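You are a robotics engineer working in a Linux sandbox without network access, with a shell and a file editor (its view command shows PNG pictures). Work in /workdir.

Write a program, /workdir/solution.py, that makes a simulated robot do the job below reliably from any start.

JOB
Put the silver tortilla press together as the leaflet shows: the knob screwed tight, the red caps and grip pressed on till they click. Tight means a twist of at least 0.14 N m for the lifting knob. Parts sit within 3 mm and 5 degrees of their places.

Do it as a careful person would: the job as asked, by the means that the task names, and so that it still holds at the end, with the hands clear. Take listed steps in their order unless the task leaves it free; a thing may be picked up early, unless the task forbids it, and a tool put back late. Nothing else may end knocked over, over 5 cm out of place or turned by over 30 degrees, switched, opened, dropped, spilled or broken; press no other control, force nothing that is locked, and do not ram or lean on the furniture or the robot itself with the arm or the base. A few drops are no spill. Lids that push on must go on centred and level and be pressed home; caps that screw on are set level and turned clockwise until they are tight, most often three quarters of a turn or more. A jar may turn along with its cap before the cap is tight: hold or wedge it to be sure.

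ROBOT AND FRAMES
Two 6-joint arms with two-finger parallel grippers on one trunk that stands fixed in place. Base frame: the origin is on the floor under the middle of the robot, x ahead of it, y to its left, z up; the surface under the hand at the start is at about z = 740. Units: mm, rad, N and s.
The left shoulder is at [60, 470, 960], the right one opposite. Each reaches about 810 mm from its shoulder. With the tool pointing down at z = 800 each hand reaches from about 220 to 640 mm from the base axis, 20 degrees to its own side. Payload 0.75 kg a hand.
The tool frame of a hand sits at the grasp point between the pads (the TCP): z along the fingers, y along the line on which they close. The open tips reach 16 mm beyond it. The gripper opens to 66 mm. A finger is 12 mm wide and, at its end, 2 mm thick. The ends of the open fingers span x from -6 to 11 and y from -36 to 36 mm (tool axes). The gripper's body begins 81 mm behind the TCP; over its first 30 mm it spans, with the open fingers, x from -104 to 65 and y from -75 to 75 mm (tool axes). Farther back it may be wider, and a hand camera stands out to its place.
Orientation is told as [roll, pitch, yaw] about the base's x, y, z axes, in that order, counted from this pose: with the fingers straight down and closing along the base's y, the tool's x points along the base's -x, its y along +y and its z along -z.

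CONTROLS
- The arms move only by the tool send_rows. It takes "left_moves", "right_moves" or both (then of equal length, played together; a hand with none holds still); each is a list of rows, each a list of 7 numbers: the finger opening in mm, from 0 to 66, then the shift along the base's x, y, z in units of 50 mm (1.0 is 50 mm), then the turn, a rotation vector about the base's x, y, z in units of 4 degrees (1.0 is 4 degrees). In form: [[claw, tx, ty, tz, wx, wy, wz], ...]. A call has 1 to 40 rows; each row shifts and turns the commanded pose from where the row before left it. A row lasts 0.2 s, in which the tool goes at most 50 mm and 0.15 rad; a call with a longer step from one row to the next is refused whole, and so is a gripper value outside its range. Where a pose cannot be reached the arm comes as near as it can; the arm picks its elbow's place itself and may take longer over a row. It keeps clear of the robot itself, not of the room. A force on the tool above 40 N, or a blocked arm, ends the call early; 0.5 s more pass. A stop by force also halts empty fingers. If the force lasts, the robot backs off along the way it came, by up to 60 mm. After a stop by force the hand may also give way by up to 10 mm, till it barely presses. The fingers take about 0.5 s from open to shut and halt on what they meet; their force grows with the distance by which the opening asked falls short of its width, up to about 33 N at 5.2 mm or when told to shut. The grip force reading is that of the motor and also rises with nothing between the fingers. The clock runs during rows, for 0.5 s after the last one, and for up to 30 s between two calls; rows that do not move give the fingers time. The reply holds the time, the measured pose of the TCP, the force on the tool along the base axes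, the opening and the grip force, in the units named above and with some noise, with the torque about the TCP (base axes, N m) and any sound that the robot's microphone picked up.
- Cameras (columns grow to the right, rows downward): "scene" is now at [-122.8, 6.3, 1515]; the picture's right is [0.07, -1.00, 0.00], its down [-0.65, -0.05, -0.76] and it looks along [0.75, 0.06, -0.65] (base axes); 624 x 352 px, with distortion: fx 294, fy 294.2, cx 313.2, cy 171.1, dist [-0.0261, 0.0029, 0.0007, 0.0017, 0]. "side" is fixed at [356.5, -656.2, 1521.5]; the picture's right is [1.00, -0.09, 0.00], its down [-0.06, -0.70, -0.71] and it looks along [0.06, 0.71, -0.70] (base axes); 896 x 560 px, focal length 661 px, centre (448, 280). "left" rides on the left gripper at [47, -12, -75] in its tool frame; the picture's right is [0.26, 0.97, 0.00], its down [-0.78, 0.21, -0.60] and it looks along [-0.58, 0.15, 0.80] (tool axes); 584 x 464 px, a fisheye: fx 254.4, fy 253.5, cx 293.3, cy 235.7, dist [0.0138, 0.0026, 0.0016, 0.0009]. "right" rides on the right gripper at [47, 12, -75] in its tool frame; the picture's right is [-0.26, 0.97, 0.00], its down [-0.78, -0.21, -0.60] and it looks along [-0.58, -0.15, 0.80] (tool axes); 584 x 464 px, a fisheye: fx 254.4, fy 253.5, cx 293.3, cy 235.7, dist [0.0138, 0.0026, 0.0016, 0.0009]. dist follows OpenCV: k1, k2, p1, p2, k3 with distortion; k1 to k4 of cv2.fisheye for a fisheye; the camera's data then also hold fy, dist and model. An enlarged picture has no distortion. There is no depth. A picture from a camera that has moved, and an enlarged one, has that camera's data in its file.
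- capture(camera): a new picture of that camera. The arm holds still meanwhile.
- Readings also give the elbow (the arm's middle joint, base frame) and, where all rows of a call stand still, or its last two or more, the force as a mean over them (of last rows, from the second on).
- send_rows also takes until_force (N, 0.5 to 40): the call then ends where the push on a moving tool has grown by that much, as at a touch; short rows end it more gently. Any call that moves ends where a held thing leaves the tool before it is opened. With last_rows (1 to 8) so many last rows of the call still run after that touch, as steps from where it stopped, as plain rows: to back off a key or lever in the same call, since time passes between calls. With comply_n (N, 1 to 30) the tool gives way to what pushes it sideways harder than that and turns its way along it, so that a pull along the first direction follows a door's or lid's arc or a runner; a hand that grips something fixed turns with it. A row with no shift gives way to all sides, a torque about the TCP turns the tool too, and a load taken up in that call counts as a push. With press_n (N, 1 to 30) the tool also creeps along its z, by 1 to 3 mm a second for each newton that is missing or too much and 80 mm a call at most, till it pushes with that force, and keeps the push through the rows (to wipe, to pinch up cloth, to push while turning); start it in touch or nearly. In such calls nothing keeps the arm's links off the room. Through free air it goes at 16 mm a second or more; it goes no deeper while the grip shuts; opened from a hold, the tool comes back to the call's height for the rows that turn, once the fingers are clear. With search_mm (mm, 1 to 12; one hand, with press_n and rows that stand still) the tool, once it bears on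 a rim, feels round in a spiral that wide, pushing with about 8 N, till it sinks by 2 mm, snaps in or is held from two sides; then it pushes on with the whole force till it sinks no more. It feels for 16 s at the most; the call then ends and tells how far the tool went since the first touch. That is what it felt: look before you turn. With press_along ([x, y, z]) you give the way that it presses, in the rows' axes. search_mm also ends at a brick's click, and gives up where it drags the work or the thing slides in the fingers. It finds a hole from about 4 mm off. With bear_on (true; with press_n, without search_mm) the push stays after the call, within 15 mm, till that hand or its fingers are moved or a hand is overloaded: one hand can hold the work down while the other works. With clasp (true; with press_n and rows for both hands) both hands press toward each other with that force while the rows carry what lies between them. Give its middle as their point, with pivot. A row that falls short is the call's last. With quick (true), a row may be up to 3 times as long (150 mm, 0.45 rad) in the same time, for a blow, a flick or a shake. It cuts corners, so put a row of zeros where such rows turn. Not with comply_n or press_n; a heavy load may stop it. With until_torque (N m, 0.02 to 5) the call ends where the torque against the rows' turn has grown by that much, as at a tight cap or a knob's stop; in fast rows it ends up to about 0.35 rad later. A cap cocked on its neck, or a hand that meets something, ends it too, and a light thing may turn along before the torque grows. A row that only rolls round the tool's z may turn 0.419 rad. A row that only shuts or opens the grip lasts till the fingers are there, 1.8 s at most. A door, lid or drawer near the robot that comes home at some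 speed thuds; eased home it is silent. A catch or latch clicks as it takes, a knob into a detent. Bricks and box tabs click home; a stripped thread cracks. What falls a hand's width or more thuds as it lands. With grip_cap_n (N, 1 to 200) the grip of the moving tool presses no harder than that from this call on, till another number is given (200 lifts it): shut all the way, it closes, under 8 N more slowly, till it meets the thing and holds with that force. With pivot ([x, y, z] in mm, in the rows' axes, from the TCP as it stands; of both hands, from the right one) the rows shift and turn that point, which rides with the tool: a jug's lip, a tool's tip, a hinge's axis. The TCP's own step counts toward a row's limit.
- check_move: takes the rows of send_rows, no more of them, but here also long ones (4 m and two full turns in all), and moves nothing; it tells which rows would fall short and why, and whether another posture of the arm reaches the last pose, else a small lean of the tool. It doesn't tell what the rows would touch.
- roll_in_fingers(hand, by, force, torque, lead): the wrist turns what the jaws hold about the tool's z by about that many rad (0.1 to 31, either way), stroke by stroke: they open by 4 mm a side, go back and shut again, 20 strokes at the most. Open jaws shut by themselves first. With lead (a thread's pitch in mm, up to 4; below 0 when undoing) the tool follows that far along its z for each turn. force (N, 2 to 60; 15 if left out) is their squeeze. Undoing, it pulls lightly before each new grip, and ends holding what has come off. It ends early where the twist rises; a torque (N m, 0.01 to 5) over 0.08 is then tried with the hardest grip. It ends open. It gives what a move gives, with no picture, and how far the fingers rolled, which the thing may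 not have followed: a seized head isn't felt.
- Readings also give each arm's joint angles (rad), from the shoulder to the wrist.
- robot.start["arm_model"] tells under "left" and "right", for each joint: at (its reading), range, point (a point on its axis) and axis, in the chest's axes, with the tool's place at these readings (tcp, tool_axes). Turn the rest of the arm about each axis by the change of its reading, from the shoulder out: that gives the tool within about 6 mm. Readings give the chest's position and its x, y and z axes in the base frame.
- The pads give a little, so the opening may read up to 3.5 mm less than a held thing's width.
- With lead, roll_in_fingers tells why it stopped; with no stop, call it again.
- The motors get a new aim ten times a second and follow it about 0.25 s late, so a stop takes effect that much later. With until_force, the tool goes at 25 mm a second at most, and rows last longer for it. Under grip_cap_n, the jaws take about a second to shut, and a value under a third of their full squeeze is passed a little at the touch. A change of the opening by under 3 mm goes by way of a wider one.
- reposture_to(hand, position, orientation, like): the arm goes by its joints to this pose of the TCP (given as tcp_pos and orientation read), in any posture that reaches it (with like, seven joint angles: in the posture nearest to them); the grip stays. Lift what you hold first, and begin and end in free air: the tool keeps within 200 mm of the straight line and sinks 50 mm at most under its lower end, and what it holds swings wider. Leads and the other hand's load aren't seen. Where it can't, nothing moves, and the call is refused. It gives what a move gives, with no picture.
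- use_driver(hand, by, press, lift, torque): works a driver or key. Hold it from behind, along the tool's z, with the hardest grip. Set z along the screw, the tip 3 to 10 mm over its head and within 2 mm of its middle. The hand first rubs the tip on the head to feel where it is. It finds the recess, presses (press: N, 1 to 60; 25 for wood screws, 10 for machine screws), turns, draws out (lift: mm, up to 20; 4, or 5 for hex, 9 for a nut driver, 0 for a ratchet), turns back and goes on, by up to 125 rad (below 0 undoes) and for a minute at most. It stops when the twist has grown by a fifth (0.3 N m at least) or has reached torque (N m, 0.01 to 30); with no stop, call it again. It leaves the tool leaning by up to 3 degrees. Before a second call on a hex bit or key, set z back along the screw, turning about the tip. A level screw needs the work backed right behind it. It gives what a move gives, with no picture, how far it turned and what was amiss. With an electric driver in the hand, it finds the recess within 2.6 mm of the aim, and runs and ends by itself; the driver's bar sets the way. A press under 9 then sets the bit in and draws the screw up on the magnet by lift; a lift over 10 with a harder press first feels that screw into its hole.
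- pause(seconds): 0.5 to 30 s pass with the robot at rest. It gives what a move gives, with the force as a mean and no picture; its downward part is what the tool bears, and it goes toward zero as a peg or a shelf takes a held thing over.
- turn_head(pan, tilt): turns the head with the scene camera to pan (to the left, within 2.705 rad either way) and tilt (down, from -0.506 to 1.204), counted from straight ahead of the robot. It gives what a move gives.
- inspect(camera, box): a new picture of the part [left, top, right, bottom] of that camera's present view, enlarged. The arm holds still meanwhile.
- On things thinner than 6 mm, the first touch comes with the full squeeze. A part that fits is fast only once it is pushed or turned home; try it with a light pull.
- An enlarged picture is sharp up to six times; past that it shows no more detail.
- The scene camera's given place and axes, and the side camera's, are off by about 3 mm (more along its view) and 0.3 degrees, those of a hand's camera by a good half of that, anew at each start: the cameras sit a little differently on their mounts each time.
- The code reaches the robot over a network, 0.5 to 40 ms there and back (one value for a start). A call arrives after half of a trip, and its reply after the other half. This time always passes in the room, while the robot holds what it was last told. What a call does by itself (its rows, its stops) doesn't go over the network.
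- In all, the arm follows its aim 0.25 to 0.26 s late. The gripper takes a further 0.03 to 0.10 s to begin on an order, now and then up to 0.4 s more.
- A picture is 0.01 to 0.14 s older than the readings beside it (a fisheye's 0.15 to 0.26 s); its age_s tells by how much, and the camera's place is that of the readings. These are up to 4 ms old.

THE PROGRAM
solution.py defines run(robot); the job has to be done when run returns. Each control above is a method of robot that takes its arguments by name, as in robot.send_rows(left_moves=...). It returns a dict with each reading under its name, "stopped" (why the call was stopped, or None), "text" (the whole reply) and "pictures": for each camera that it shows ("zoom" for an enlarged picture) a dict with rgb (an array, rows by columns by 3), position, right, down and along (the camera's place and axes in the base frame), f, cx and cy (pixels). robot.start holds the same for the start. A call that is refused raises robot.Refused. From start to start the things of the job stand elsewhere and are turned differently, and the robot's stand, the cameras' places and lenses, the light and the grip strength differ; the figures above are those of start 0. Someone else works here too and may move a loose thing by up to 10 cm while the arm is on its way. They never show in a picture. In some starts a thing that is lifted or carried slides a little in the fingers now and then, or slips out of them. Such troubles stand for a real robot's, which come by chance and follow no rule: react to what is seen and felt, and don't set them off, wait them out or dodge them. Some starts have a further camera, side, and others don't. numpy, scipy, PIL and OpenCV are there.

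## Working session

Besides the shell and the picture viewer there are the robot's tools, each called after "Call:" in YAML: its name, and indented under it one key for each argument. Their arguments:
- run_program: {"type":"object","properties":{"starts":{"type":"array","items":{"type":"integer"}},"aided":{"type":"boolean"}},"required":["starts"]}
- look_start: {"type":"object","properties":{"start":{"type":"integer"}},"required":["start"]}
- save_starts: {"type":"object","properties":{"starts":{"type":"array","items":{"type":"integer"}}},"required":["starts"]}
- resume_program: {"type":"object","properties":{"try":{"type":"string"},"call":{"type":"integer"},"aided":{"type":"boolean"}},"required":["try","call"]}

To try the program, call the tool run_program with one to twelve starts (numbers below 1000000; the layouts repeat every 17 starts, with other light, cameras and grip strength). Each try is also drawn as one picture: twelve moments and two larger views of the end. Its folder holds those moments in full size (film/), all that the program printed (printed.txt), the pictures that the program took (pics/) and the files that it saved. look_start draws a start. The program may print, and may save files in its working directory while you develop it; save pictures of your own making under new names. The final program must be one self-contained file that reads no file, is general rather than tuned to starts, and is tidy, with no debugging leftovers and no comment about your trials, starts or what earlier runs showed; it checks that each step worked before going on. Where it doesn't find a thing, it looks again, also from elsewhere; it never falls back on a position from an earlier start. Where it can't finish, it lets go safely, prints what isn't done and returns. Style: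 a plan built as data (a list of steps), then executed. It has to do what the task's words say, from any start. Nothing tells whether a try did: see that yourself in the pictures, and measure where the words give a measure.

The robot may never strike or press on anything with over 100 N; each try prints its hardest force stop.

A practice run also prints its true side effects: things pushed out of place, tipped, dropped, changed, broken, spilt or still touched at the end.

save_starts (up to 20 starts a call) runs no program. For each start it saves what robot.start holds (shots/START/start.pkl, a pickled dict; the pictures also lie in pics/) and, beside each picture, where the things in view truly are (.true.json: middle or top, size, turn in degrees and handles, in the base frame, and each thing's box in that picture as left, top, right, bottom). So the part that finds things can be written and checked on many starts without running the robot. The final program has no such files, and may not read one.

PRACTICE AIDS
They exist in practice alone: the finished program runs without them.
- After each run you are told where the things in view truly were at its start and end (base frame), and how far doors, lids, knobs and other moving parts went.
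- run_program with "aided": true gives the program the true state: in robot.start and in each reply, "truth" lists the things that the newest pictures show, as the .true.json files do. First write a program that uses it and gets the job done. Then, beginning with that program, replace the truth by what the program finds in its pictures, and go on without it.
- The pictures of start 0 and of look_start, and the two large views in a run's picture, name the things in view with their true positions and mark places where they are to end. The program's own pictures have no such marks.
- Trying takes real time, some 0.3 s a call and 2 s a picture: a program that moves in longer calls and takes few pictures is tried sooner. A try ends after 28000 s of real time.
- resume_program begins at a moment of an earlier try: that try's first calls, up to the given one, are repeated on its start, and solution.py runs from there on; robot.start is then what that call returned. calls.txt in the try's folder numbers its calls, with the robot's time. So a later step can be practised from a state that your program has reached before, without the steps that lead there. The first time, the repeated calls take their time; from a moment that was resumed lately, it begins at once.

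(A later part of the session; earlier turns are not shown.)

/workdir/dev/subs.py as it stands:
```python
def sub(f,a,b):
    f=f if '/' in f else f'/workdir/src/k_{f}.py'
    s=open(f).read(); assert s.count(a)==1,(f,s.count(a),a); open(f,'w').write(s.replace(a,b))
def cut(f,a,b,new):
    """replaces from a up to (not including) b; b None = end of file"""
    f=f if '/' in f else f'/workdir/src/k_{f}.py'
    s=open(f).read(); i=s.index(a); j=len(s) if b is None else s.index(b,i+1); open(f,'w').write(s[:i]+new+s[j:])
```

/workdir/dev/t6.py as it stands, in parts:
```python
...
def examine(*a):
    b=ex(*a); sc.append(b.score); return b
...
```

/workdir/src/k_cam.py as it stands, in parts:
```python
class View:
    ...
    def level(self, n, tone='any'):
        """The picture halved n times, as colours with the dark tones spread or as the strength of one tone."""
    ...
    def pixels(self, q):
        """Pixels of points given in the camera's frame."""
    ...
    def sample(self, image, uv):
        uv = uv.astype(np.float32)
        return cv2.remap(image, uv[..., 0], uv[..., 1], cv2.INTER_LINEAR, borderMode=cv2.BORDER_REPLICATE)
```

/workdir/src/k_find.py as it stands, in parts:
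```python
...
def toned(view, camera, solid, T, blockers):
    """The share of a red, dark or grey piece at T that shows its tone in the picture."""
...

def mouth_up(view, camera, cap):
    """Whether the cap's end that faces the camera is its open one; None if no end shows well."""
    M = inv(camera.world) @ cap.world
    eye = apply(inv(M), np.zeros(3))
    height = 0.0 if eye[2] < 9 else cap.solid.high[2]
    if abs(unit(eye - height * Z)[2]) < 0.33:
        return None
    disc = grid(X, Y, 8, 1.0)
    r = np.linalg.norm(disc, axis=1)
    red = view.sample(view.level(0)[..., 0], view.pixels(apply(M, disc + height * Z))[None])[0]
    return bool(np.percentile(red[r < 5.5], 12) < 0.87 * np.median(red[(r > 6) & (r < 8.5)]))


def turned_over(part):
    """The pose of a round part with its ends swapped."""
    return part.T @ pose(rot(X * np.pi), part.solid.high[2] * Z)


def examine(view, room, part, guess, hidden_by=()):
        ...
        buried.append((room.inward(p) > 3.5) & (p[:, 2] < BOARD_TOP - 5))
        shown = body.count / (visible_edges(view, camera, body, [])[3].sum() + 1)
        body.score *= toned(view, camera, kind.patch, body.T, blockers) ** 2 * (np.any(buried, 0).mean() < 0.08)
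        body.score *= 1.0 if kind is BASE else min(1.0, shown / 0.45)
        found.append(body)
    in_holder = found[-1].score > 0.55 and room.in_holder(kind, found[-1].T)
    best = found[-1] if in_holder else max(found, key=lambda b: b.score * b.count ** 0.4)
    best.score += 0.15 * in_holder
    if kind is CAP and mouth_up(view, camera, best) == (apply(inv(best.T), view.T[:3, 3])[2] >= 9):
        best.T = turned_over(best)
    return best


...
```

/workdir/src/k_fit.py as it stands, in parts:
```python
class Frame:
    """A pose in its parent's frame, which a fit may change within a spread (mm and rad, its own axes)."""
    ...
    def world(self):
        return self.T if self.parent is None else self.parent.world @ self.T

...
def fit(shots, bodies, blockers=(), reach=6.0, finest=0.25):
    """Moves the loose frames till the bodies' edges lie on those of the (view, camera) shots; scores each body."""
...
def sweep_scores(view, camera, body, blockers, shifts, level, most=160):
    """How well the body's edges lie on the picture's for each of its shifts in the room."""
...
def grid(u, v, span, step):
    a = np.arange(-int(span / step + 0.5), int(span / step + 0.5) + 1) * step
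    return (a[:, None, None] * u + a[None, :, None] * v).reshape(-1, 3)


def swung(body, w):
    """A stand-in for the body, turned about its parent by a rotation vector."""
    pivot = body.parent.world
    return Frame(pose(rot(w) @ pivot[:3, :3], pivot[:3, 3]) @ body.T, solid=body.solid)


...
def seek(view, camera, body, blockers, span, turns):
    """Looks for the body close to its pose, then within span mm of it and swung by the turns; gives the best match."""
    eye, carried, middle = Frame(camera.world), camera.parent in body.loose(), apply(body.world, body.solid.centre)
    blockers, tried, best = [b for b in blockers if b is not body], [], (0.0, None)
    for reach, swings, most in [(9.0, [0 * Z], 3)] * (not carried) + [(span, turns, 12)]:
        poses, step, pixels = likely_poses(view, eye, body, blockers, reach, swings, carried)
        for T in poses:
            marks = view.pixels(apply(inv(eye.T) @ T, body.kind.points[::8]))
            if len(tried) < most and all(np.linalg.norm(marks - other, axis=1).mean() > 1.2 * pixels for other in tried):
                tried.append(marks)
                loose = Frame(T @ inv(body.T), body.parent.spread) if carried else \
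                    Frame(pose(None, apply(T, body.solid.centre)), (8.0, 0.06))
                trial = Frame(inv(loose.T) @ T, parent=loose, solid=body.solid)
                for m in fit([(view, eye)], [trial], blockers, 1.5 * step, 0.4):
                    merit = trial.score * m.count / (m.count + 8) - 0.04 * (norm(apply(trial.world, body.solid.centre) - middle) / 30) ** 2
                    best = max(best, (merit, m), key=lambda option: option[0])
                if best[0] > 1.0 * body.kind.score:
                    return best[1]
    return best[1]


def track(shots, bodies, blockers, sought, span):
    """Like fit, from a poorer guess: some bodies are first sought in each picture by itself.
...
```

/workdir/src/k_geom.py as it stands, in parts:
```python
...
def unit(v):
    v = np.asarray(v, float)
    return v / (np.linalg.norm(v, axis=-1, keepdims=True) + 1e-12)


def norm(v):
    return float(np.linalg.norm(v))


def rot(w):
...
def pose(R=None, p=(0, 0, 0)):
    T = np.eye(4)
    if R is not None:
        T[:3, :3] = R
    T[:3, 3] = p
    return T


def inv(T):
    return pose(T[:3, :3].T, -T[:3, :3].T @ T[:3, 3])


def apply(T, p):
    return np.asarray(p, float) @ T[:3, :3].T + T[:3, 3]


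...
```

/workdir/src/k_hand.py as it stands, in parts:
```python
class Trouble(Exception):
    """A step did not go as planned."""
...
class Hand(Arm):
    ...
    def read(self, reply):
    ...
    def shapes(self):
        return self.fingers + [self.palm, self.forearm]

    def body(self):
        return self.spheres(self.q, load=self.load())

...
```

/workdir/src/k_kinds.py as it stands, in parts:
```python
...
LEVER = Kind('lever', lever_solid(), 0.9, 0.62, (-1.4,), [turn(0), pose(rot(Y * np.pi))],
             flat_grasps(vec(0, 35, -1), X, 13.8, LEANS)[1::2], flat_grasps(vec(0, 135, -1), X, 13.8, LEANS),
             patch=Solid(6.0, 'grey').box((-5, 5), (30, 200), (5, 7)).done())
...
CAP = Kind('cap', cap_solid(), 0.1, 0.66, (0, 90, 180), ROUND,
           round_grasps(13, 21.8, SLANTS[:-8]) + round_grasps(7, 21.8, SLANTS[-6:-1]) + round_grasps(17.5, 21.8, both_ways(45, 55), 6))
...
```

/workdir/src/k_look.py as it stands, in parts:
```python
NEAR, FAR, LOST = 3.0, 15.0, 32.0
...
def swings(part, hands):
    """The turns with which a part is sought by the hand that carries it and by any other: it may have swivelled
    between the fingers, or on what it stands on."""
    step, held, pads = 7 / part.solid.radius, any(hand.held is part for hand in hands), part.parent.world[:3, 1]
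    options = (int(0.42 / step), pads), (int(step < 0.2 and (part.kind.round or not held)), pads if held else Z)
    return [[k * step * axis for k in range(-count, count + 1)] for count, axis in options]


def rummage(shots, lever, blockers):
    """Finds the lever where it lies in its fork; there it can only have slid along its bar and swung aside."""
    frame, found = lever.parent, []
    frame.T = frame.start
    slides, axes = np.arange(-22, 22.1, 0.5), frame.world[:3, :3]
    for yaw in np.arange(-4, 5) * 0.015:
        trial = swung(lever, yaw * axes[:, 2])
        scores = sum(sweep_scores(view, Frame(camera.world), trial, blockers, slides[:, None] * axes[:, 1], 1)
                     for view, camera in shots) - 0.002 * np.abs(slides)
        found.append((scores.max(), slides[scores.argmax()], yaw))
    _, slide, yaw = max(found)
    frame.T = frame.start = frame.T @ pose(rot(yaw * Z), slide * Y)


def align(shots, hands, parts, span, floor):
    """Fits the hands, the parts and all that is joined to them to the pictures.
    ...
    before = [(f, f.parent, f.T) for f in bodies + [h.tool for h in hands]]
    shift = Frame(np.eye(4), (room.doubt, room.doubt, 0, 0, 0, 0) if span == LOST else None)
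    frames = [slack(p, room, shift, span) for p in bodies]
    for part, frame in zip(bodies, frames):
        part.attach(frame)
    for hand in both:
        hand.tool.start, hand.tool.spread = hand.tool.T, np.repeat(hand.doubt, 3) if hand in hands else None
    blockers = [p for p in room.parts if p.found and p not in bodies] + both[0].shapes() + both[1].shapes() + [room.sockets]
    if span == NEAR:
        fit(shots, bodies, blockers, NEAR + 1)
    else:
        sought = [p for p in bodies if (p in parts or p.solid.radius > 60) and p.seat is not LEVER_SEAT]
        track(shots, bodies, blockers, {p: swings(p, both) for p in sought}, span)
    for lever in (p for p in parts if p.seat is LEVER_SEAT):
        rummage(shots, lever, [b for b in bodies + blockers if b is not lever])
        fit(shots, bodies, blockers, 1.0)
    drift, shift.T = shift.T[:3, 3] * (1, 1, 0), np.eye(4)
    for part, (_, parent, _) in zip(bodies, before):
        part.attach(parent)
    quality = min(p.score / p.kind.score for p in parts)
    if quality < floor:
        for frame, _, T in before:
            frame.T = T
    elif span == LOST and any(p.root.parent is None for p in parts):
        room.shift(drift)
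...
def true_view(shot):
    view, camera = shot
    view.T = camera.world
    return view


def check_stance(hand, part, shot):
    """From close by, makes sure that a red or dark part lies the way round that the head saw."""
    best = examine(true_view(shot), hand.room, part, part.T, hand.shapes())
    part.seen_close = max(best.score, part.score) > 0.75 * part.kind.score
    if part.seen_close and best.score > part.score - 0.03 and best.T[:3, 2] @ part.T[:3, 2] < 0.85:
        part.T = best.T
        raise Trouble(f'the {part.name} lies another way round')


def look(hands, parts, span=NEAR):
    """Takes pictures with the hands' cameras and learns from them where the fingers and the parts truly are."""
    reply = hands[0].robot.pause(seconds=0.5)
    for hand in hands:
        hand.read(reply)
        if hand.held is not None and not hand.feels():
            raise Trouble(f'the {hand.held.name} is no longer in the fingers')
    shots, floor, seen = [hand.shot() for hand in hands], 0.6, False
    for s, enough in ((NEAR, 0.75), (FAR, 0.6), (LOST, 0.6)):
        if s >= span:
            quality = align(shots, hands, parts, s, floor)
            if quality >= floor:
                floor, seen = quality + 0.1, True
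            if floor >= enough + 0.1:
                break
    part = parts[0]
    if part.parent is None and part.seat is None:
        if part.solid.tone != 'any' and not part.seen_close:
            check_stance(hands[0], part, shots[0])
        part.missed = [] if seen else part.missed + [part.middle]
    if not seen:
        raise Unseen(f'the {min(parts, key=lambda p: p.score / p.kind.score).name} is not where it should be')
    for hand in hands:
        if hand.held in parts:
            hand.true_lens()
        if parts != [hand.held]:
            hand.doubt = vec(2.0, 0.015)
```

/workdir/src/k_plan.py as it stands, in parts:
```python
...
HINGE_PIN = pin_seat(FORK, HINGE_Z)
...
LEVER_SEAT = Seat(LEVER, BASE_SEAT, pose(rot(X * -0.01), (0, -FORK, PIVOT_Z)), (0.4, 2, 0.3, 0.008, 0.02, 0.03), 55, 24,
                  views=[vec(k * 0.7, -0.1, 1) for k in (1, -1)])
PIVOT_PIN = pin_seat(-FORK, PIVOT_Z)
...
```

View /workdir/pics/a.png

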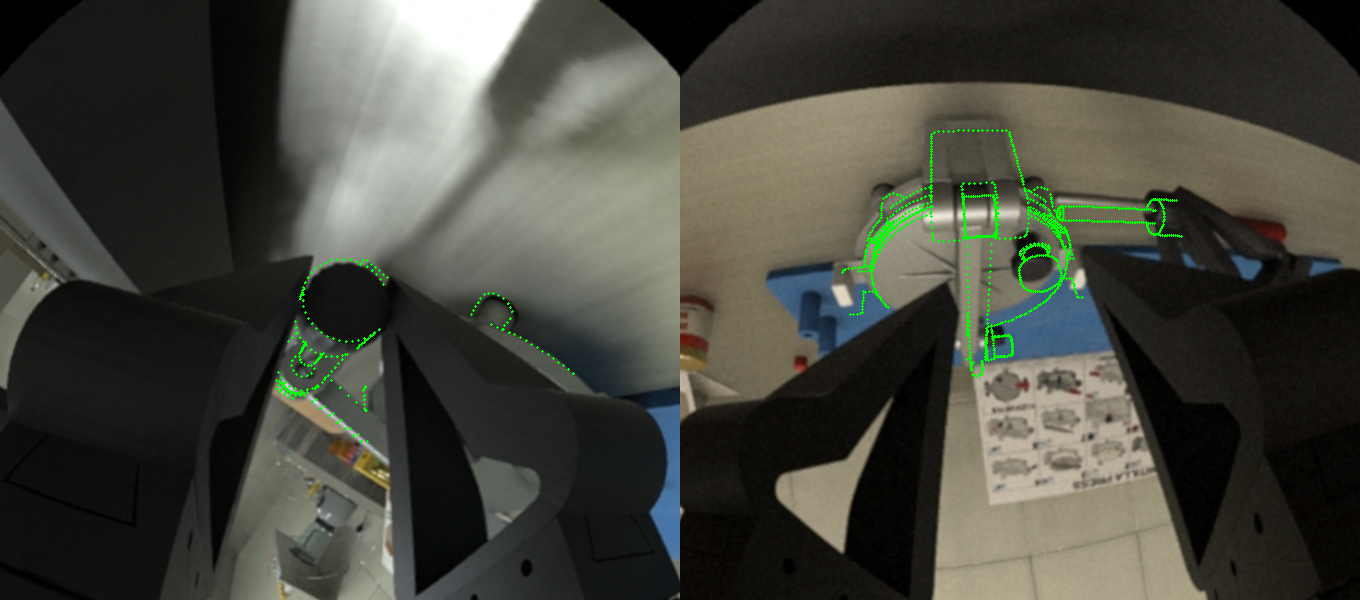

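```bash
cd /workdir; cat dev/subs.py; cat dev/hook.py; cat src/k_arm.py
```

```text
def sub(f,a,b):
    f=f if '/' in f else f'/workdir/src/k_{f}.py'
    s=open(f).read(); assert s.count(a)==1,(f,s.count(a),a); open(f,'w').write(s.replace(a,b))
def cut(f,a,b,new):
    """replaces from a up to (not including) b; b None = end of file"""
    f=f if '/' in f else f'/workdir/src/k_{f}.py'
    s=open(f).read(); i=s.index(a); j=len(s) if b is None else s.index(b,i+1); open(f,'w').write(s[:i]+new+s[j:])
import io, os, pickle, sys, time, traceback
np.set_printoptions(precision=1, suppress=True, linewidth=200)
DEV = dict(calls=0, clock=0.0, truth={}, shots=0, t0=time.time(), job=None)
os.makedirs('ov', exist_ok=True)
def log(*a):
    with open('log.txt', 'a') as f: print(f"[{DEV['calls']} {DEV['clock']:.0f}/{time.time() - DEV['t0']:.0f}]", *a, file=f)
def fm(v, n=1): return '(' + ' '.join(f'{x:.{n}f}' for x in np.ravel(v)) + ')'
def six(T): return fm(np.r_[T[:3, 3], np.degrees(rotvec(T[:3, :3]))])
def where(T):
    tilt = np.degrees(np.arccos(np.clip(T[2, 2], -1, 1))); a = T[:3, 2] if 45 < tilt < 135 else T[:3, 0]
    return f'({T[0,3]:.0f},{T[1,3]:.0f},{T[2,3]:.0f} y{np.degrees(np.arctan2(a[1], a[0])):.0f} t{tilt:.0f})'
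class Counted:
    def __init__(s, r): s.r, s.start, s.Refused = r, r.start, r.Refused
    def __getattr__(s, name):
        def call(**k):
            DEV['calls'] += 1
            if time.time() - DEV['t0'] > MOST_TIME: raise KeyboardInterrupt
            r = getattr(s.r, name)(**k)
            DEV['clock'] = r.get('clock', DEV['clock'])
            if r.get('truth'): DEV['truth'] = r['truth']
            if r.get('stopped') or r.get('heard') or 'out of reach' in r['text']:
                log('  !', name, 'stopped:', r.get('stopped'), 'heard:', r.get('heard'), 'OOR' * ('out of reach' in r['text']))
            with open('calls.pk', 'ab') as f:
                pickle.dump((DEV['calls'], name, k, {a: b for a, b in r.items() if a not in ('pictures', 'arm_model')}), f)
            return r
        return call
def shared():
    d = {}
    for n, v in list(globals().items()):
        if isinstance(v, (type, Kind, Seat, Solid)) and not n.startswith('_'): d[n] = v
        if isinstance(v, Kind):
            d[n + '.solid'] = v.solid
            d.update({f'{n}.g{i}': g for i, g in enumerate(list(v.grasps) + list(v.hauls))})
    return {n: v for n, v in d.items() if not isinstance(v, type) or v.__module__ == Job.__module__}
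def dumps(job):
    ids = {id(v): n for n, v in shared().items()}; ids[id(DEV['job'].robot)] = 'robot'
    class P(pickle.Pickler):
        def persistent_id(s, o): return 'none' if isinstance(o, View) else ids.get(id(o))
        def reducer_override(s, o):
            if type(o).__module__ == Job.__module__ and not isinstance(o, type): return object.__new__, (type(o),), o.__dict__
            return NotImplemented
    for h in DEV['job'].hands: h.reply = {k: v for k, v in h.reply.items() if k not in ('pictures', 'arm_model')}
    b = io.BytesIO(); P(b).dump(job)
    return b.getvalue()
def save_state(job, i):
    pickle.dump((i, dumps(job)), open(f"st_{DEV['calls']}.pkl", 'wb'))
def load_state(robot, blob):
    d = dict(shared(), robot=robot, none=None)
    class U(pickle.Unpickler):
        def persistent_load(s, n): return d[n]
    job = U(io.BytesIO(blob)).load()
    j = job if isinstance(job, Job) else job[0]
    j.head.tiles = []
    for p in j.room.parts: p.__dict__.setdefault('missed', [])
    for h in j.hands: h.__dict__.setdefault('lens', np.eye(4))
    j.room.__dict__.setdefault('trunk', j.room.fixed[1])
    for t in j.room.fixed + [s for h in j.hands for s in h.shapes()]: t.solid.cones = [c if len(c) == 5 else (*c, 50.0) for c in t.solid.cones]
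    return job
def overlay(shots, bodies, blockers):
    ims = []
    for view, camera in shots:
        im = cv2.resize(view.rgb[..., ::-1], None, fx=2, fy=2, interpolation=cv2.INTER_CUBIC)
        for b in bodies:
            q = visible_edges(view, camera, b, list(bodies) + blockers)[0]
            for u, v in view.pixels(q) * 2 + 0.5: cv2.circle(im, (int(u * 4), int(v * 4)), 4, (0, 255, 0) if b.parent is None or isinstance(b.parent, Part) else (0, 255, 255), -1, 8, 2)
        ims.append(im)
    DEV['shots'] += 1
    cv2.imwrite(f"ov/{DEV['calls']:04d}.jpg", np.hstack(ims), [cv2.IMWRITE_JPEG_QUALITY, 80])
_align = align
def align(shots, hands, parts, span, floor):
    room = hands[0].room
    bodies = [p for p in room.parts if any(p.root is q.root for q in parts)]
    rel = [[inv(h.now) @ p.world for p in parts] for h in hands]
    blob = dumps((DEV['job'], [({k: x for k, x in v.__dict__.items() if k != 'levels'}, c) for v, c in shots], hands, parts, span))
    quality = _align(shots, hands, parts, span, floor); ok = quality >= floor
    if not ok or len(hands) > 1 and span > NEAR or any(p.kind is LEVER for p in parts) or min(p.score / p.kind.score for p in parts) < 0.8:
        open(f"lk_{DEV['calls']}_{span:.0f}.pk", 'wb').write(blob)
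    moved = ' '.join(fm(apply(inv(hands[0].now) @ p.world, p.solid.centre) - apply(r, p.solid.centre)) for p, r in zip(parts, rel[0]))
    log('   look', ''.join(h.side[0] for h in hands), f'{span:.0f}', 'ok' if ok else 'FAIL', ' '.join(f'{p.name[:5]}:{p.score:.2f}/{p.count:.0f}' for p in bodies), moved,
        'tool', ' '.join(six(h.tool.T) for h in hands), *(['held', six(h.held.T @ h.grasp.T)] for h in hands[:1] if h.held is not None and False),
        ''.join(' slip' + six(h.held.T @ h.grasp.T) for h in hands if h.held is not None))
    overlay(shots, bodies, hands[0].shapes() + hands[0].other.shapes())
    return quality
def traced(owner, name, before=None, after=None):
    old = owner[name] if isinstance(owner, dict) else getattr(owner, name)
    def new(*a, **k):
        if before: log(before(*a, **k))
        r = old(*a, **k)
        if after: log(after(*a, **k))
        return r
    owner.__setitem__(name, new) if isinstance(owner, dict) else setattr(owner, name, new)
G = globals()
traced(G, 'take', lambda h, p, hold: f' take {h.side} {p.name} {where(p.world)} s{hold.grasp.slant} c{hold.cost:.1f}',
       lambda h, p, hold: f'  pinched w{h.width:.1f} off {six(inv(p.world @ hold.T) @ h.now)}')
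traced(G, 'put', lambda h, T: f' put {where(T)}')
traced(G, 'draw', lambda h, poses, f: f' draw to {where(poses[-1])}', lambda h, poses, f: f'  drawn {where(h.held.world)}')
traced(G, 'haul_base', lambda j, h, d: f' haul e{h.end} raised {h.raised} w{np.abs(h.wring).max():.0f} to {where(h.poses[-1])}', lambda j, h, d: f'  hauled {where(j.base.T)}')
traced(Job, 'survey', None, lambda j: ' survey ' + ' '.join(f'{p.name[:5]}{where(p.world)}' for p in [j.base] + j.loose()) + f' drift {fm(j.room.drift)}')
traced(Fitting, 'steer', None, lambda s, p, *a, **k: f'  steer {fm(p)} -> {fm(s.error())}')
traced(Fitting, 'push', None, lambda s, p, *a, **k: f'  push {fm(p)} -> {fm(s.error())}')
traced(Fitting, 'look', None, lambda s, *a: f'    error {fm(s.error())} mid {fm(s.error(s.part.solid.centre))} base {where(s.job.base.T)}')
traced(Fitting, 'squeeze', None, lambda s, f, **k: f'  squeeze {f} -> {fm(s.error())} {s.job.room.latched}')
traced(Fitting, 'leave', None, lambda s: '  left; misfits ' + ' '.join(f'{p.name[:5]}{fm(misfit(p))}' for p in s.job.room.parts if p.seat not in (None, BASE_SEAT) and isinstance(p.parent, Part)))
traced(G, 'straighten', lambda h, p, hold: f' straighten {h.side} {p.name} s{hold.grasp.slant} c{hold.cost:.1f}')
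traced(G, 'rummage', None, lambda s, l, b: f'    lever y {l.parent.T[1, 3] + FORK:.1f} yaw {np.degrees(rotvec(l.parent.T[:3, :3])[2]):.1f}')
traced(Job, 'look_over', None, lambda j, *a: '  over; misfits ' + ' '.join(f'{p.name[:5]}{fm(misfit(p))}' for p in j.room.parts if p.seat not in (None, BASE_SEAT)))
traced(Hand, 'roll', None, lambda h, a, *b, **k: f'  roll {a:.2f} -> {h.q[5] * h.chain.sign:.2f} twist {h.twist:.2f} w{h.width:.1f}')
_recover = Job.recover
def recover(job):
    e = sys.exc_info()
    if e[1]:
        log('TROUBLE', e[1], '@', ' '.join(f.name for f in traceback.extract_tb(e[2])[1:] if f.name != 'new'))
        if not isinstance(e[1], (Trouble, job.robot.Refused)): log(traceback.format_exc())
        open(f"tr_{DEV['calls']}.pk", 'wb').write(dumps(job))
        print(f"[{DEV['calls']}]", str(e[1])[:80]); DEV['troubles'] = DEV.get('troubles', 0) + 1
        if DEV['troubles'] > MOST_TROUBLES: raise KeyboardInterrupt
    _recover(job)
Job.recover = recover
MOST_TROUBLES, LAST_STEP, MOST_TIME = 6, 99, 4200
def run(robot):
    robot = Counted(robot)
    first, job = (STATE[0], load_state(robot, STATE[1])) if 'STATE' in G else (0, Job(robot))
    DEV['job'] = job
    try:
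        for i, (name, step, seat) in list(enumerate(PLAN))[first:LAST_STEP + 1]:
            log('STEP', i, name); save_state(job, i)
            reason = carry_through(job, step, seat, fresh=i == 0)
            if reason is not None:
                return print('FAILED', name, reason)
        save_state(job, i + 1)
        job.recover()
        print('DONE', f"real {time.time() - DEV['t0']:.0f}")
    except KeyboardInterrupt: print('gave up at', name)
    except Exception: log(traceback.format_exc()); print('CRASH', traceback.format_exc()[-120:])
STIFFNESS = vec(150, 140, 200, 45, 100, 11) * 1e3
BAND = vec(2.5, 18.5, 5.5, 1.5, 2, 1) * 1e-3


class Arm:
    """One arm: keeps the commanded pose, and leads each joint by its friction and by what the tool is to
    exert: a force (N) and a torque about the vertical (wring, N mm)."""

    def __init__(self, robot, side, reply):
        self.robot, self.side, self.chain = robot, side, Chain(side)
        self.claw, self.trim = 66.0, np.zeros(6)
        self.exert, self.wring = np.zeros(3), 0.0
        self.read(reply)
        self.resync()

    def rest(self, q=None):
        """Takes note that the robot aims at the posture, or else about where the arm is, as it does after a stop."""
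        self.aim, self.lead, self.heading = (self.q if q is None else q) + self.trim, -self.trim, np.zeros(6)
        self.adrift = q is None

    def band(self, q):
        """How far each joint trails its aim for friction; the shoulder's grows with its load."""
        load = 3.8e-5 * (self.chain.leverage(self.chain.forward(q)) - 450) + 5e-4 * max(self.exert[2], 0)
        return BAND + vec(0, load, 0, 0, 0, 0)

    def read(self, reply):
        s = self.side
        self.reply = reply
        self.T = pose(Rotation.from_euler('xyz', reply[s + '_orientation']).as_matrix() @ DOWN, reply[s + '_tcp_pos'])
        self.q = np.delete(reply[s + '_joint angles'], 2)
        self.twist = -float(self.T[:3, 2] @ reply[s + '_wrist_torque'])
        self.width = reply[s + '_gripper_width']

    def rows(self, aims):
        """The rows that take the command through the aims."""
        rows, T = [], self.chain.forward(self.aim + self.lead)
        for q in aims:
            self.aim, self.lead = q, np.r_[self.exert, self.wring * Z] @ self.chain.jacobian(q) / STIFFNESS
            N = self.chain.forward(q + self.lead)
            d, w = N[:3, 3] - T[:3, 3], rotvec(N[:3, :3] @ T[:3, :3].T)
            rolls = norm(d) < 0.01 and norm(np.cross(w, N[:3, 2])) < 1e-5
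            n = int(max(1, np.ceil(norm(d) / 49), np.ceil(norm(w) / (0.41 if rolls else 0.147))))
            rows += [[float(self.claw), *(d / n / 50).tolist(), *(np.degrees(w) / n / 4).tolist()]] * n
            T = N
        return rows

    def send(self, rows, **options):
        self.read(self.robot.send_rows(**{self.side + '_moves': rows}, **options))
        return self.reply

    def follow(self, path, still=0, touching=False, **options):
        """Plays a path of postures, one a row; tells whether it ran to its end."""
        if self.adrift and not touching:
            self.resync()
        turned_at, heading, aims = self.q.copy(), self.heading.copy(), []
        q, aim, band = self.q, self.aim, self.band(path[-1])
        for p in path:
            moves = np.abs(p - q) > 0.9e-3
            turned_at = np.where(moves & (np.sign(p - q) != heading), q, turned_at)
            heading = np.where(moves, np.sign(p - q), heading)
            aim = np.where(moves, p + band * heading + self.trim, aim)
            q = np.where(moves, p, q)
            aims.append(aim)
        if not self.play(aims + aims[-1:] * still, **options):
            return False
        if not touching:
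            moved = (self.q - turned_at) * heading > 2.2e-3
            lag = aim - self.trim - self.q
            self.trim = np.clip(self.trim + lag - np.where(moved, band * heading, np.clip(lag, -band, band)), -0.06, 0.06)
            heading = np.where(moved | (heading == self.heading), heading, 0)
        self.heading = heading
        return True

    def play(self, aims, **options):
        rows = self.rows(aims)
        for i in range(0, len(rows), 40):
            reply = self.send(rows[i:i + 40], **options)
            if reply['stopped'] or 'out of reach' in reply['text']:
                self.rest() if reply['stopped'] else self.resync()
                return False
        return True

    def resync(self):
        """Sets the commanded pose to the measured one."""
        s, now, q = self.side, self.reply, self.chain.near(self.T, self.q)
        with suppress(self.robot.Refused):
            self.read(self.robot.reposture_to(hand=s, position=now[s + '_tcp_pos'], orientation=now[s + '_orientation'],
                                              like=now[s + '_joint angles']))
        self.rest(q)

    def line(self, T, step=30.0, turn=0.12, start=None):
        """Postures along the straight way to a pose, or None where the arm cannot follow it."""
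        q = self.q if start is None else start
        A = self.chain.forward(q)
        d, w = T[:3, 3] - A[:3, 3], rotvec(T[:3, :3] @ A[:3, :3].T)
        n, path = int(max(1, np.ceil(norm(d) / step), np.ceil(norm(w) / turn))), []
        for k in range(1, n + 1):
            q = self.chain.near(between(A, T, k / n), q)
            if q is None:
                return None
            path.append(q)
        return path

    def sweep(self, postures, step=42.0, turn=0.135):
        """Postures along the way by the joints through the given ones, eased at both ends."""
        knots = [self.q] + list(postures)
        fine = np.vstack([self.q] + [np.linspace(a, b, 13)[1:] for a, b in zip(knots, knots[1:])])
        poses = [self.chain.forward(q) for q in fine]
        cost = [max(norm(b[:3, 3] - a[:3, 3]) / step, norm(rotvec(b[:3, :3] @ a[:3, :3].T)) / turn,
                    np.abs(p - q).max() / 0.25, 1e-6) for a, b, p, q in zip(poses, poses[1:], fine, fine[1:])]
        s = np.r_[0, np.cumsum(cost)]
        speed = np.r_[0.45, np.ones(max(0, int(np.ceil(s[-1] - 0.9)))), 0.45]
        at = np.cumsum(speed) / speed.sum() * s[-1]
        return list(np.column_stack([np.interp(at, s, fine[:, j]) for j in range(6)]))

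    def settle(self, q, within=1.0, point=(0, 0, 0), tries=4):
        """Corrects the posture till a point of the tool is read within so many mm of its place.

        Small errors are made up without the shoulder, which has the most friction."""
        for _ in range(tries):
            J = self.chain.jacobian(q)
            J = np.vstack([J[:3] + np.cross(J[3:].T, self.T[:3, :3] @ point).T, 45 * J[3:]])
            e = J @ (q - self.q)
            if norm(e) < 1.2 * within:
                break
            step = q - self.q
            if abs(step[1]) < 0.008:
                J[:, 1] = 0
                step = np.linalg.solve(J.T @ J + 150 * np.eye(6), J.T @ e)
            if not self.follow([self.q + 0.85 * step], still=1):
                break

    def roll(self, angle, step, **options):
        """Turns the last joint alone, clockwise as seen along the tool, to the angle."""
        goal = np.r_[self.aim[:5], self.chain.sign * angle]
        return self.play(np.linspace(self.aim, goal, int(norm(goal - self.aim) / step) + 2)[1:], **options)

    def relax(self):
        """Stops pushing on whatever is touched."""
        self.exert, self.wring = np.zeros(3), 0.0
        self.play([self.q + self.trim] * 2)
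        self.heading = np.zeros(6)

    def grip(self, claw, **options):
        self.claw = claw
        if self.send([[float(claw), 0, 0, 0, 0, 0, 0]], **options)['stopped']:
            self.rest()
```

```bash
cd /workdir; cat runs/04[345]_*/log.txt | awk '/ take /{n=$5; if($6=="plate")n=$5} /pinched w/{w=substr($4,2); print n, w}' | sort | awk '{a[$1]=a[$1]" "$2} END{for(k in a)print k":"a[k]}' | python -c "
import sys,numpy as np
for l in sys.stdin:
    k,v=l.split(':'); v=np.sort(np.array(v.split(),float)); print(k,len(v),v[:8],np.median(v),v[-5:])
"; grep -h 'shut to' runs/04[345]_*/log.txt | cut -c1-110; cat dev/ld.py
```

```text
cap 120 [17.2 17.3 17.6 19.2 19.3 19.4 19.4 19.5] 20.7 [21.2 21.2 21.3 21.3 24. ]
base 52 [47.6 47.7 47.7 47.7 47.7 47.7 47.8 47.8] 47.9 [48.1 48.1 48.1 48.1 48.2]
lower 34 [11.2 11.2 11.2 11.2 11.2 11.2 11.2 11.2] 11.3 [11.5 11.5 11.6 11.6 11.6]
upper 92 [11.5 11.5 11.5 11.5 11.5 11.5 11.5 11.5] 11.8 [15.  15.4 15.8 31.9 32. ]
pin 176 [20.2 20.2 20.2 20.2 20.3 20.3 20.3 20.3] 20.6 [20.9 20.9 20.9 21.  21.1]
knob 57 [27.8 27.9 27.9 28.  28.  28.  28.  28.1] 28.2 [28.4 28.4 28.4 28.4 28.6]
lever 46 [13.2 13.2 13.2 13.2 13.2 13.2 13.2 13.2] 13.2 [13.4 13.4 13.5 13.5 13.6]
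grip 42 [22.2 22.7 22.8 22.8 22.9 22.9 22.9 22.9] 23.1 [23.5 23.6 23.6 23.7 23.8]
[91 170/635] TROUBLE the right fingers shut to 15 mm, not 12 @ bring_near park picks take pinch
[117 206/716] TROUBLE the right fingers shut to 15 mm, not 12 @ bring_near park picks take pinch
[142 242/812] TROUBLE the right fingers shut to 15 mm, not 12 @ bring_near park picks take pinch
[1043 1476/2955] TROUBLE the right fingers shut to 0 mm, not 14 @ press_on bring come_in back_up take pinch
[498 616/1646] TROUBLE the left fingers shut to 14 mm, not 22 @ slip_in bring fetch clear park hop pick take p
[112 203/704] TROUBLE the right fingers shut to 16 mm, not 12 @ bring_near park picks take pinch
[139 241/787] TROUBLE the right fingers shut to 16 mm, not 12 @ bring_near park picks take pinch
[383 549/1441] TROUBLE the left fingers shut to 35 mm, not 22 @ press_on bring fetch pick take pinch
[151 276/871] TROUBLE the right fingers shut to 15 mm, not 12 @ bring_near park picks take pinch
[176 316/975] TROUBLE the right fingers shut to 15 mm, not 12 @ bring_near park picks take pinch
[203 358/1074] TROUBLE the right fingers shut to 16 mm, not 12 @ bring_near park picks take pinch
[232 402/1154] TROUBLE the right fingers shut to 15 mm, not 12 @ bring_near park picks take pinch
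[57 130/587] TROUBLE the left fingers shut to 35 mm, not 24 @ bring_near park hop pick take pinch
[144 251/813] TROUBLE the left fingers shut to 15 mm, not 12 @ bring_near park picks take pinch
[195 343/1077] TROUBLE the left fingers shut to 15 mm, not 12 @ bring_near park picks take pinch
[87 163/633] TROUBLE the right fingers shut to 15 mm, not 12 @ bring_near park picks take pinch
[503 712/1697] TROUBLE the right fingers shut to 0 mm, not 22 @ press_on bring fetch pick take pinch
[1014 1169/2567] TROUBLE the right fingers shut to 0 mm, not 22 @ press_on click pinch
[619 869/2061] TROUBLE the right fingers shut to 0 mm, not 30 @ slip_in bring fetch hop pick take pinch
[792 1133/2290] TROUBLE the left fingers shut to 24 mm, not 30 @ screw_tight pinch
[1120 1580/2979] TROUBLE the left fingers shut to 0 mm, not 22 @ press_on bring come_in call_other back_up tak
[1200 1708/3120] TROUBLE the left fingers shut to 0 mm, not 22 @ press_on bring come_in call_other back_up tak
"""helpers: load(run, call) -> job from a saved state"""
import sys,os
_argv=sys.argv; sys.argv=sys.argv[:1]
os.environ['OMP_NUM_THREADS']='1'
for m in 'geom cam solid fit kin arm parts kinds room hand find look plan haul job steps'.split():
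    exec(compile(open(f'/workdir/src/k_{m}.py').read(),f'/workdir/src/k_{m}.py','exec'))
os.makedirs('/tmp/w',exist_ok=True); os.chdir('/tmp/w'); exec(open('/workdir/dev/hook.py').read()); sys.argv=_argv
def calls(run):
    f=open(f'/workdir/runs/{run}/calls.pk','rb'); out={}
    while True:
        try: n,*r=pickle.load(f); out[n]=r
        except EOFError: return out
def load(run,call): return load_state(None,pickle.load(open(f'/workdir/runs/{run}/st_{call}.pkl','rb'))[1])
import json
def picture(run,name):
    d=json.load(open(f'/workdir/runs/{run}/pics/{name}.json')); d['rgb']=cv2.imread(f'/workdir/runs/{run}/pics/{name}.png')[...,::-1].copy(); return d
def draw_on(view,bodies,blockers=(),camera=None,k=1.0):
    im=cv2.resize(view.rgb[...,::-1],None,fx=k,fy=k)
    for b in bodies:
        for u,v in view.pixels(visible_edges(view,camera or Frame(view.T),b,list(blockers))[0])*k+(k-1)/2: cv2.circle(im,(int(u*4),int(v*4)),4,(0,255,0),-1,8,2)
    return im
def look_state(run,name):
    job,shots,hands,parts,span=load_state(None,open(f'/workdir/runs/{run}/{name}.pk','rb').read()); DEV['job']=job; out=[]
    for d,c in shots:
        v=object.__new__(View); v.__dict__.update(d); v.levels={}; out.append((v,c))
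    return job,out,hands,parts,span
def crop_on(view,camera,bodies,blockers,point,half=60,k=5):
    im=draw_on(view,bodies,blockers,camera,k); u,v=(view.pixels(apply(inv(camera.world),point))*k).astype(int); h=half*k
    return cv2.copyMakeBorder(im,h,h,h,h,0)[v:v+2*h,u:u+2*h]
```

```bash
cd /workdir; grep  'shut to 1[56]' runs/04[345]_*/log.txt | cut -c1-90; grep -B6 'shut to 1[56]' runs/045_*/log.txt | cut -c1-170 | head -40
```

```text
runs/043_start10/log.txt:[91 170/635] TROUBLE the right fingers shut to 15 mm, not 12 @ br
runs/043_start10/log.txt:[117 206/716] TROUBLE the right fingers shut to 15 mm, not 12 @ b
runs/043_start10/log.txt:[142 242/812] TROUBLE the right fingers shut to 15 mm, not 12 @ b
runs/043_start2/log.txt:[112 203/704] TROUBLE the right fingers shut to 16 mm, not 12 @ br
runs/043_start2/log.txt:[139 241/787] TROUBLE the right fingers shut to 16 mm, not 12 @ br
runs/043_start4/log.txt:[151 276/871] TROUBLE the right fingers shut to 15 mm, not 12 @ br
runs/043_start4/log.txt:[176 316/975] TROUBLE the right fingers shut to 15 mm, not 12 @ br
runs/043_start4/log.txt:[203 358/1074] TROUBLE the right fingers shut to 16 mm, not 12 @ b
runs/043_start4/log.txt:[232 402/1154] TROUBLE the right fingers shut to 15 mm, not 12 @ b
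runs/043_start8/log.txt:[144 251/813] TROUBLE the left fingers shut to 15 mm, not 12 @ bri
runs/043_start8/log.txt:[195 343/1077] TROUBLE the left fingers shut to 15 mm, not 12 @ br
runs/043_start9/log.txt:[87 163/633] TROUBLE the right fingers shut to 15 mm, not 12 @ bri
```

```bash
cd /workdir; python - <<'E'
exec(open('/workdir/dev/subs.py').read())
sub('fit','''                    merit = trial.score * m.count / (m.count + 8) - 0.04 * (norm(apply(trial.world, body.solid.centre) - middle) / 30) ** 2
                    best = max(best, (merit, m), key=lambda option: option[0])
                if best[0] > 1.0 * body.kind.score:
                    return best[1]
''','''                    away = norm(apply(trial.world, body.solid.centre) - middle)
                    merit = trial.score * m.count / (m.count + 25) - 0.04 * (away / 30) ** 2
                    best = max(best, (merit, m), key=lambda option: option[0])
                    if best[1] is m and trial.score * m.count / (m.count + 8) - 0.04 * (away / 30) ** 2 > body.kind.score:
                        return m
''')
# cap ends
cut('find','def mouth_up(','def turned_over','''def upside_down(view, cap):
    """Whether the end that a cap shows to the camera is the other one than its pose has there; its mouth is darker."""
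    M = inv(view.T) @ cap.world
    eye = apply(inv(M), np.zeros(3))
    height = 0.0 if eye[2] < 9 else cap.solid.high[2]
    if abs(unit(eye - height * Z)[2]) < 0.38:
        return False
    disc = grid(X, Y, 8, 1.0)
    r = np.linalg.norm(disc, axis=1)
    red = view.sample(view.level(0)[..., 0], view.pixels(apply(M, disc + height * Z))[None])[0]
    return (np.percentile(red[r < 5.5], 12) < 0.87 * np.median(red[(r > 6) & (r < 8.5)])) == (height > 0)


''')
sub('find',"if kind is CAP and mouth_up(view, camera, best) == (apply(inv(best.T), view.T[:3, 3])[2] >= 9):","if kind is CAP and upside_down(view, best):")
cut('look','def check_stance(','def look(','''def check_stance(hand, part, view, seen):
    """From close by, makes sure that a red or dark part lies the way round that it was taken to."""
    if not (seen and part.seen_close):
        best = examine(view, hand.room, part, part.T, hand.shapes())
        part.seen_close = max(best.score, seen * part.score) > 0.75 * part.kind.score
        if part.seen_close and (not seen or best.score > part.score - 0.03 and best.T[:3, 2] @ part.T[:3, 2] < 0.85):
            part.T = best.T
            raise Trouble(f'the {part.name} lies another way round')
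    if seen and part.kind is CAP and upside_down(view, part):
        part.T, part.seen_close = turned_over(part), True
        raise Trouble('the cap lies with its ends swapped')


''')
sub('look','''        if part.solid.tone != 'any' and not part.seen_close:
            check_stance(hands[0], part, shots[0])
''','''        if part.solid.tone != 'any':
            check_stance(hands[0], part, true_view(shots[0]), seen)
''')
cut('look','def rummage(','def align(','''def rummage(shots, part, blockers):
    """Finds a part that sits loose in its seat: a pin may have slid out, the lever along its bar and aside."""
    frame, found = part.parent, []
    frame.T = frame.start
    along, first, last, yaws = (Y, -22, 22, np.arange(-4, 5) * 0.015) if part.kind is LEVER else (Z, -1, 55, [0.0])
    slides, axes = np.arange(first, last, 0.5), frame.world[:3, :3]
    for yaw in yaws:
        trial = swung(part, yaw * axes[:, 2])
        scores = sum(sweep_scores(view, Frame(camera.world), trial, blockers, np.outer(slides, axes @ along), 1)
                     for view, camera in shots) - 0.002 * np.minimum(np.abs(slides), 25)
        found.append((scores.max(), slides[scores.argmax()], yaw))
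    _, slide, yaw = max(found)
    frame.T = frame.start = frame.T @ pose(rot(yaw * Z), slide * along)


''')
sub('look','''    if span == NEAR:
        fit(shots, bodies, blockers, NEAR + 1)
    else:
        sought = [p for p in bodies if (p in parts or p.solid.radius > 60) and p.seat is not LEVER_SEAT]
        track(shots, bodies, blockers, {p: swings(p, both) for p in sought}, span)
    for lever in (p for p in parts if p.seat is LEVER_SEAT):
        rummage(shots, lever, [b for b in bodies + blockers if b is not lever])
        fit(shots, bodies, blockers, 1.0)
''','''    sliding = [p for p in bodies if p.seat in (LEVER_SEAT, HINGE_PIN, PIVOT_PIN) and isinstance(p.parent.parent, Part)]
    if span == NEAR:
        fit(shots, bodies, blockers, NEAR + 1)
    else:
        sought = [p for p in bodies if (p in parts or p.solid.radius > 60) and p not in sliding]
        track(shots, bodies, blockers, {p: swings(p, both) for p in sought}, span)
    for part in (p for p in parts if p in sliding):
        rummage(shots, part, [b for b in bodies + blockers if b is not part])
        fit(shots, bodies, blockers, 1.0)
    for part in parts:
        part.tone = max(toned(view, camera, part.kind.patch, part.world, [b for b in bodies + blockers if b is not part])
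                        for view, camera in shots)
''')
E
grep -n 'def rummage' -A16 src/k_look.py | head -5; grep -n "p.seat is not LEVER_SEAT\|seat is LEVER_SEAT" src/*.py; grep -n "take(\|regrasp(" src/k_steps.py
```

```text
30:def rummage(shots, part, blockers):
31-    """Finds a part that sits loose in its seat: a pin may have slid out, the lever along its bar and aside."""
32-    frame, found = part.parent, []
33-    frame.T = frame.start
34-    along, first, last, yaws = (Y, -22, 22, np.arange(-4, 5) * 0.015) if part.kind is LEVER else (Z, -1, 55, [0.0])
202:def regrasp(job, seat, holds):
208:    take(hold.hand, part, hold)
218:    take(hand, base, haul.hold)
297:        fitting = regrasp(job, seat, all_holds(job.hands, part.kind.grasps, part.kind, part.world, 8 * Z, job.obstacles(),
359:        fitting = regrasp(job, seat, job.goals(seat))
376:        fitting = regrasp(job, seat, job.goals(seat))
```

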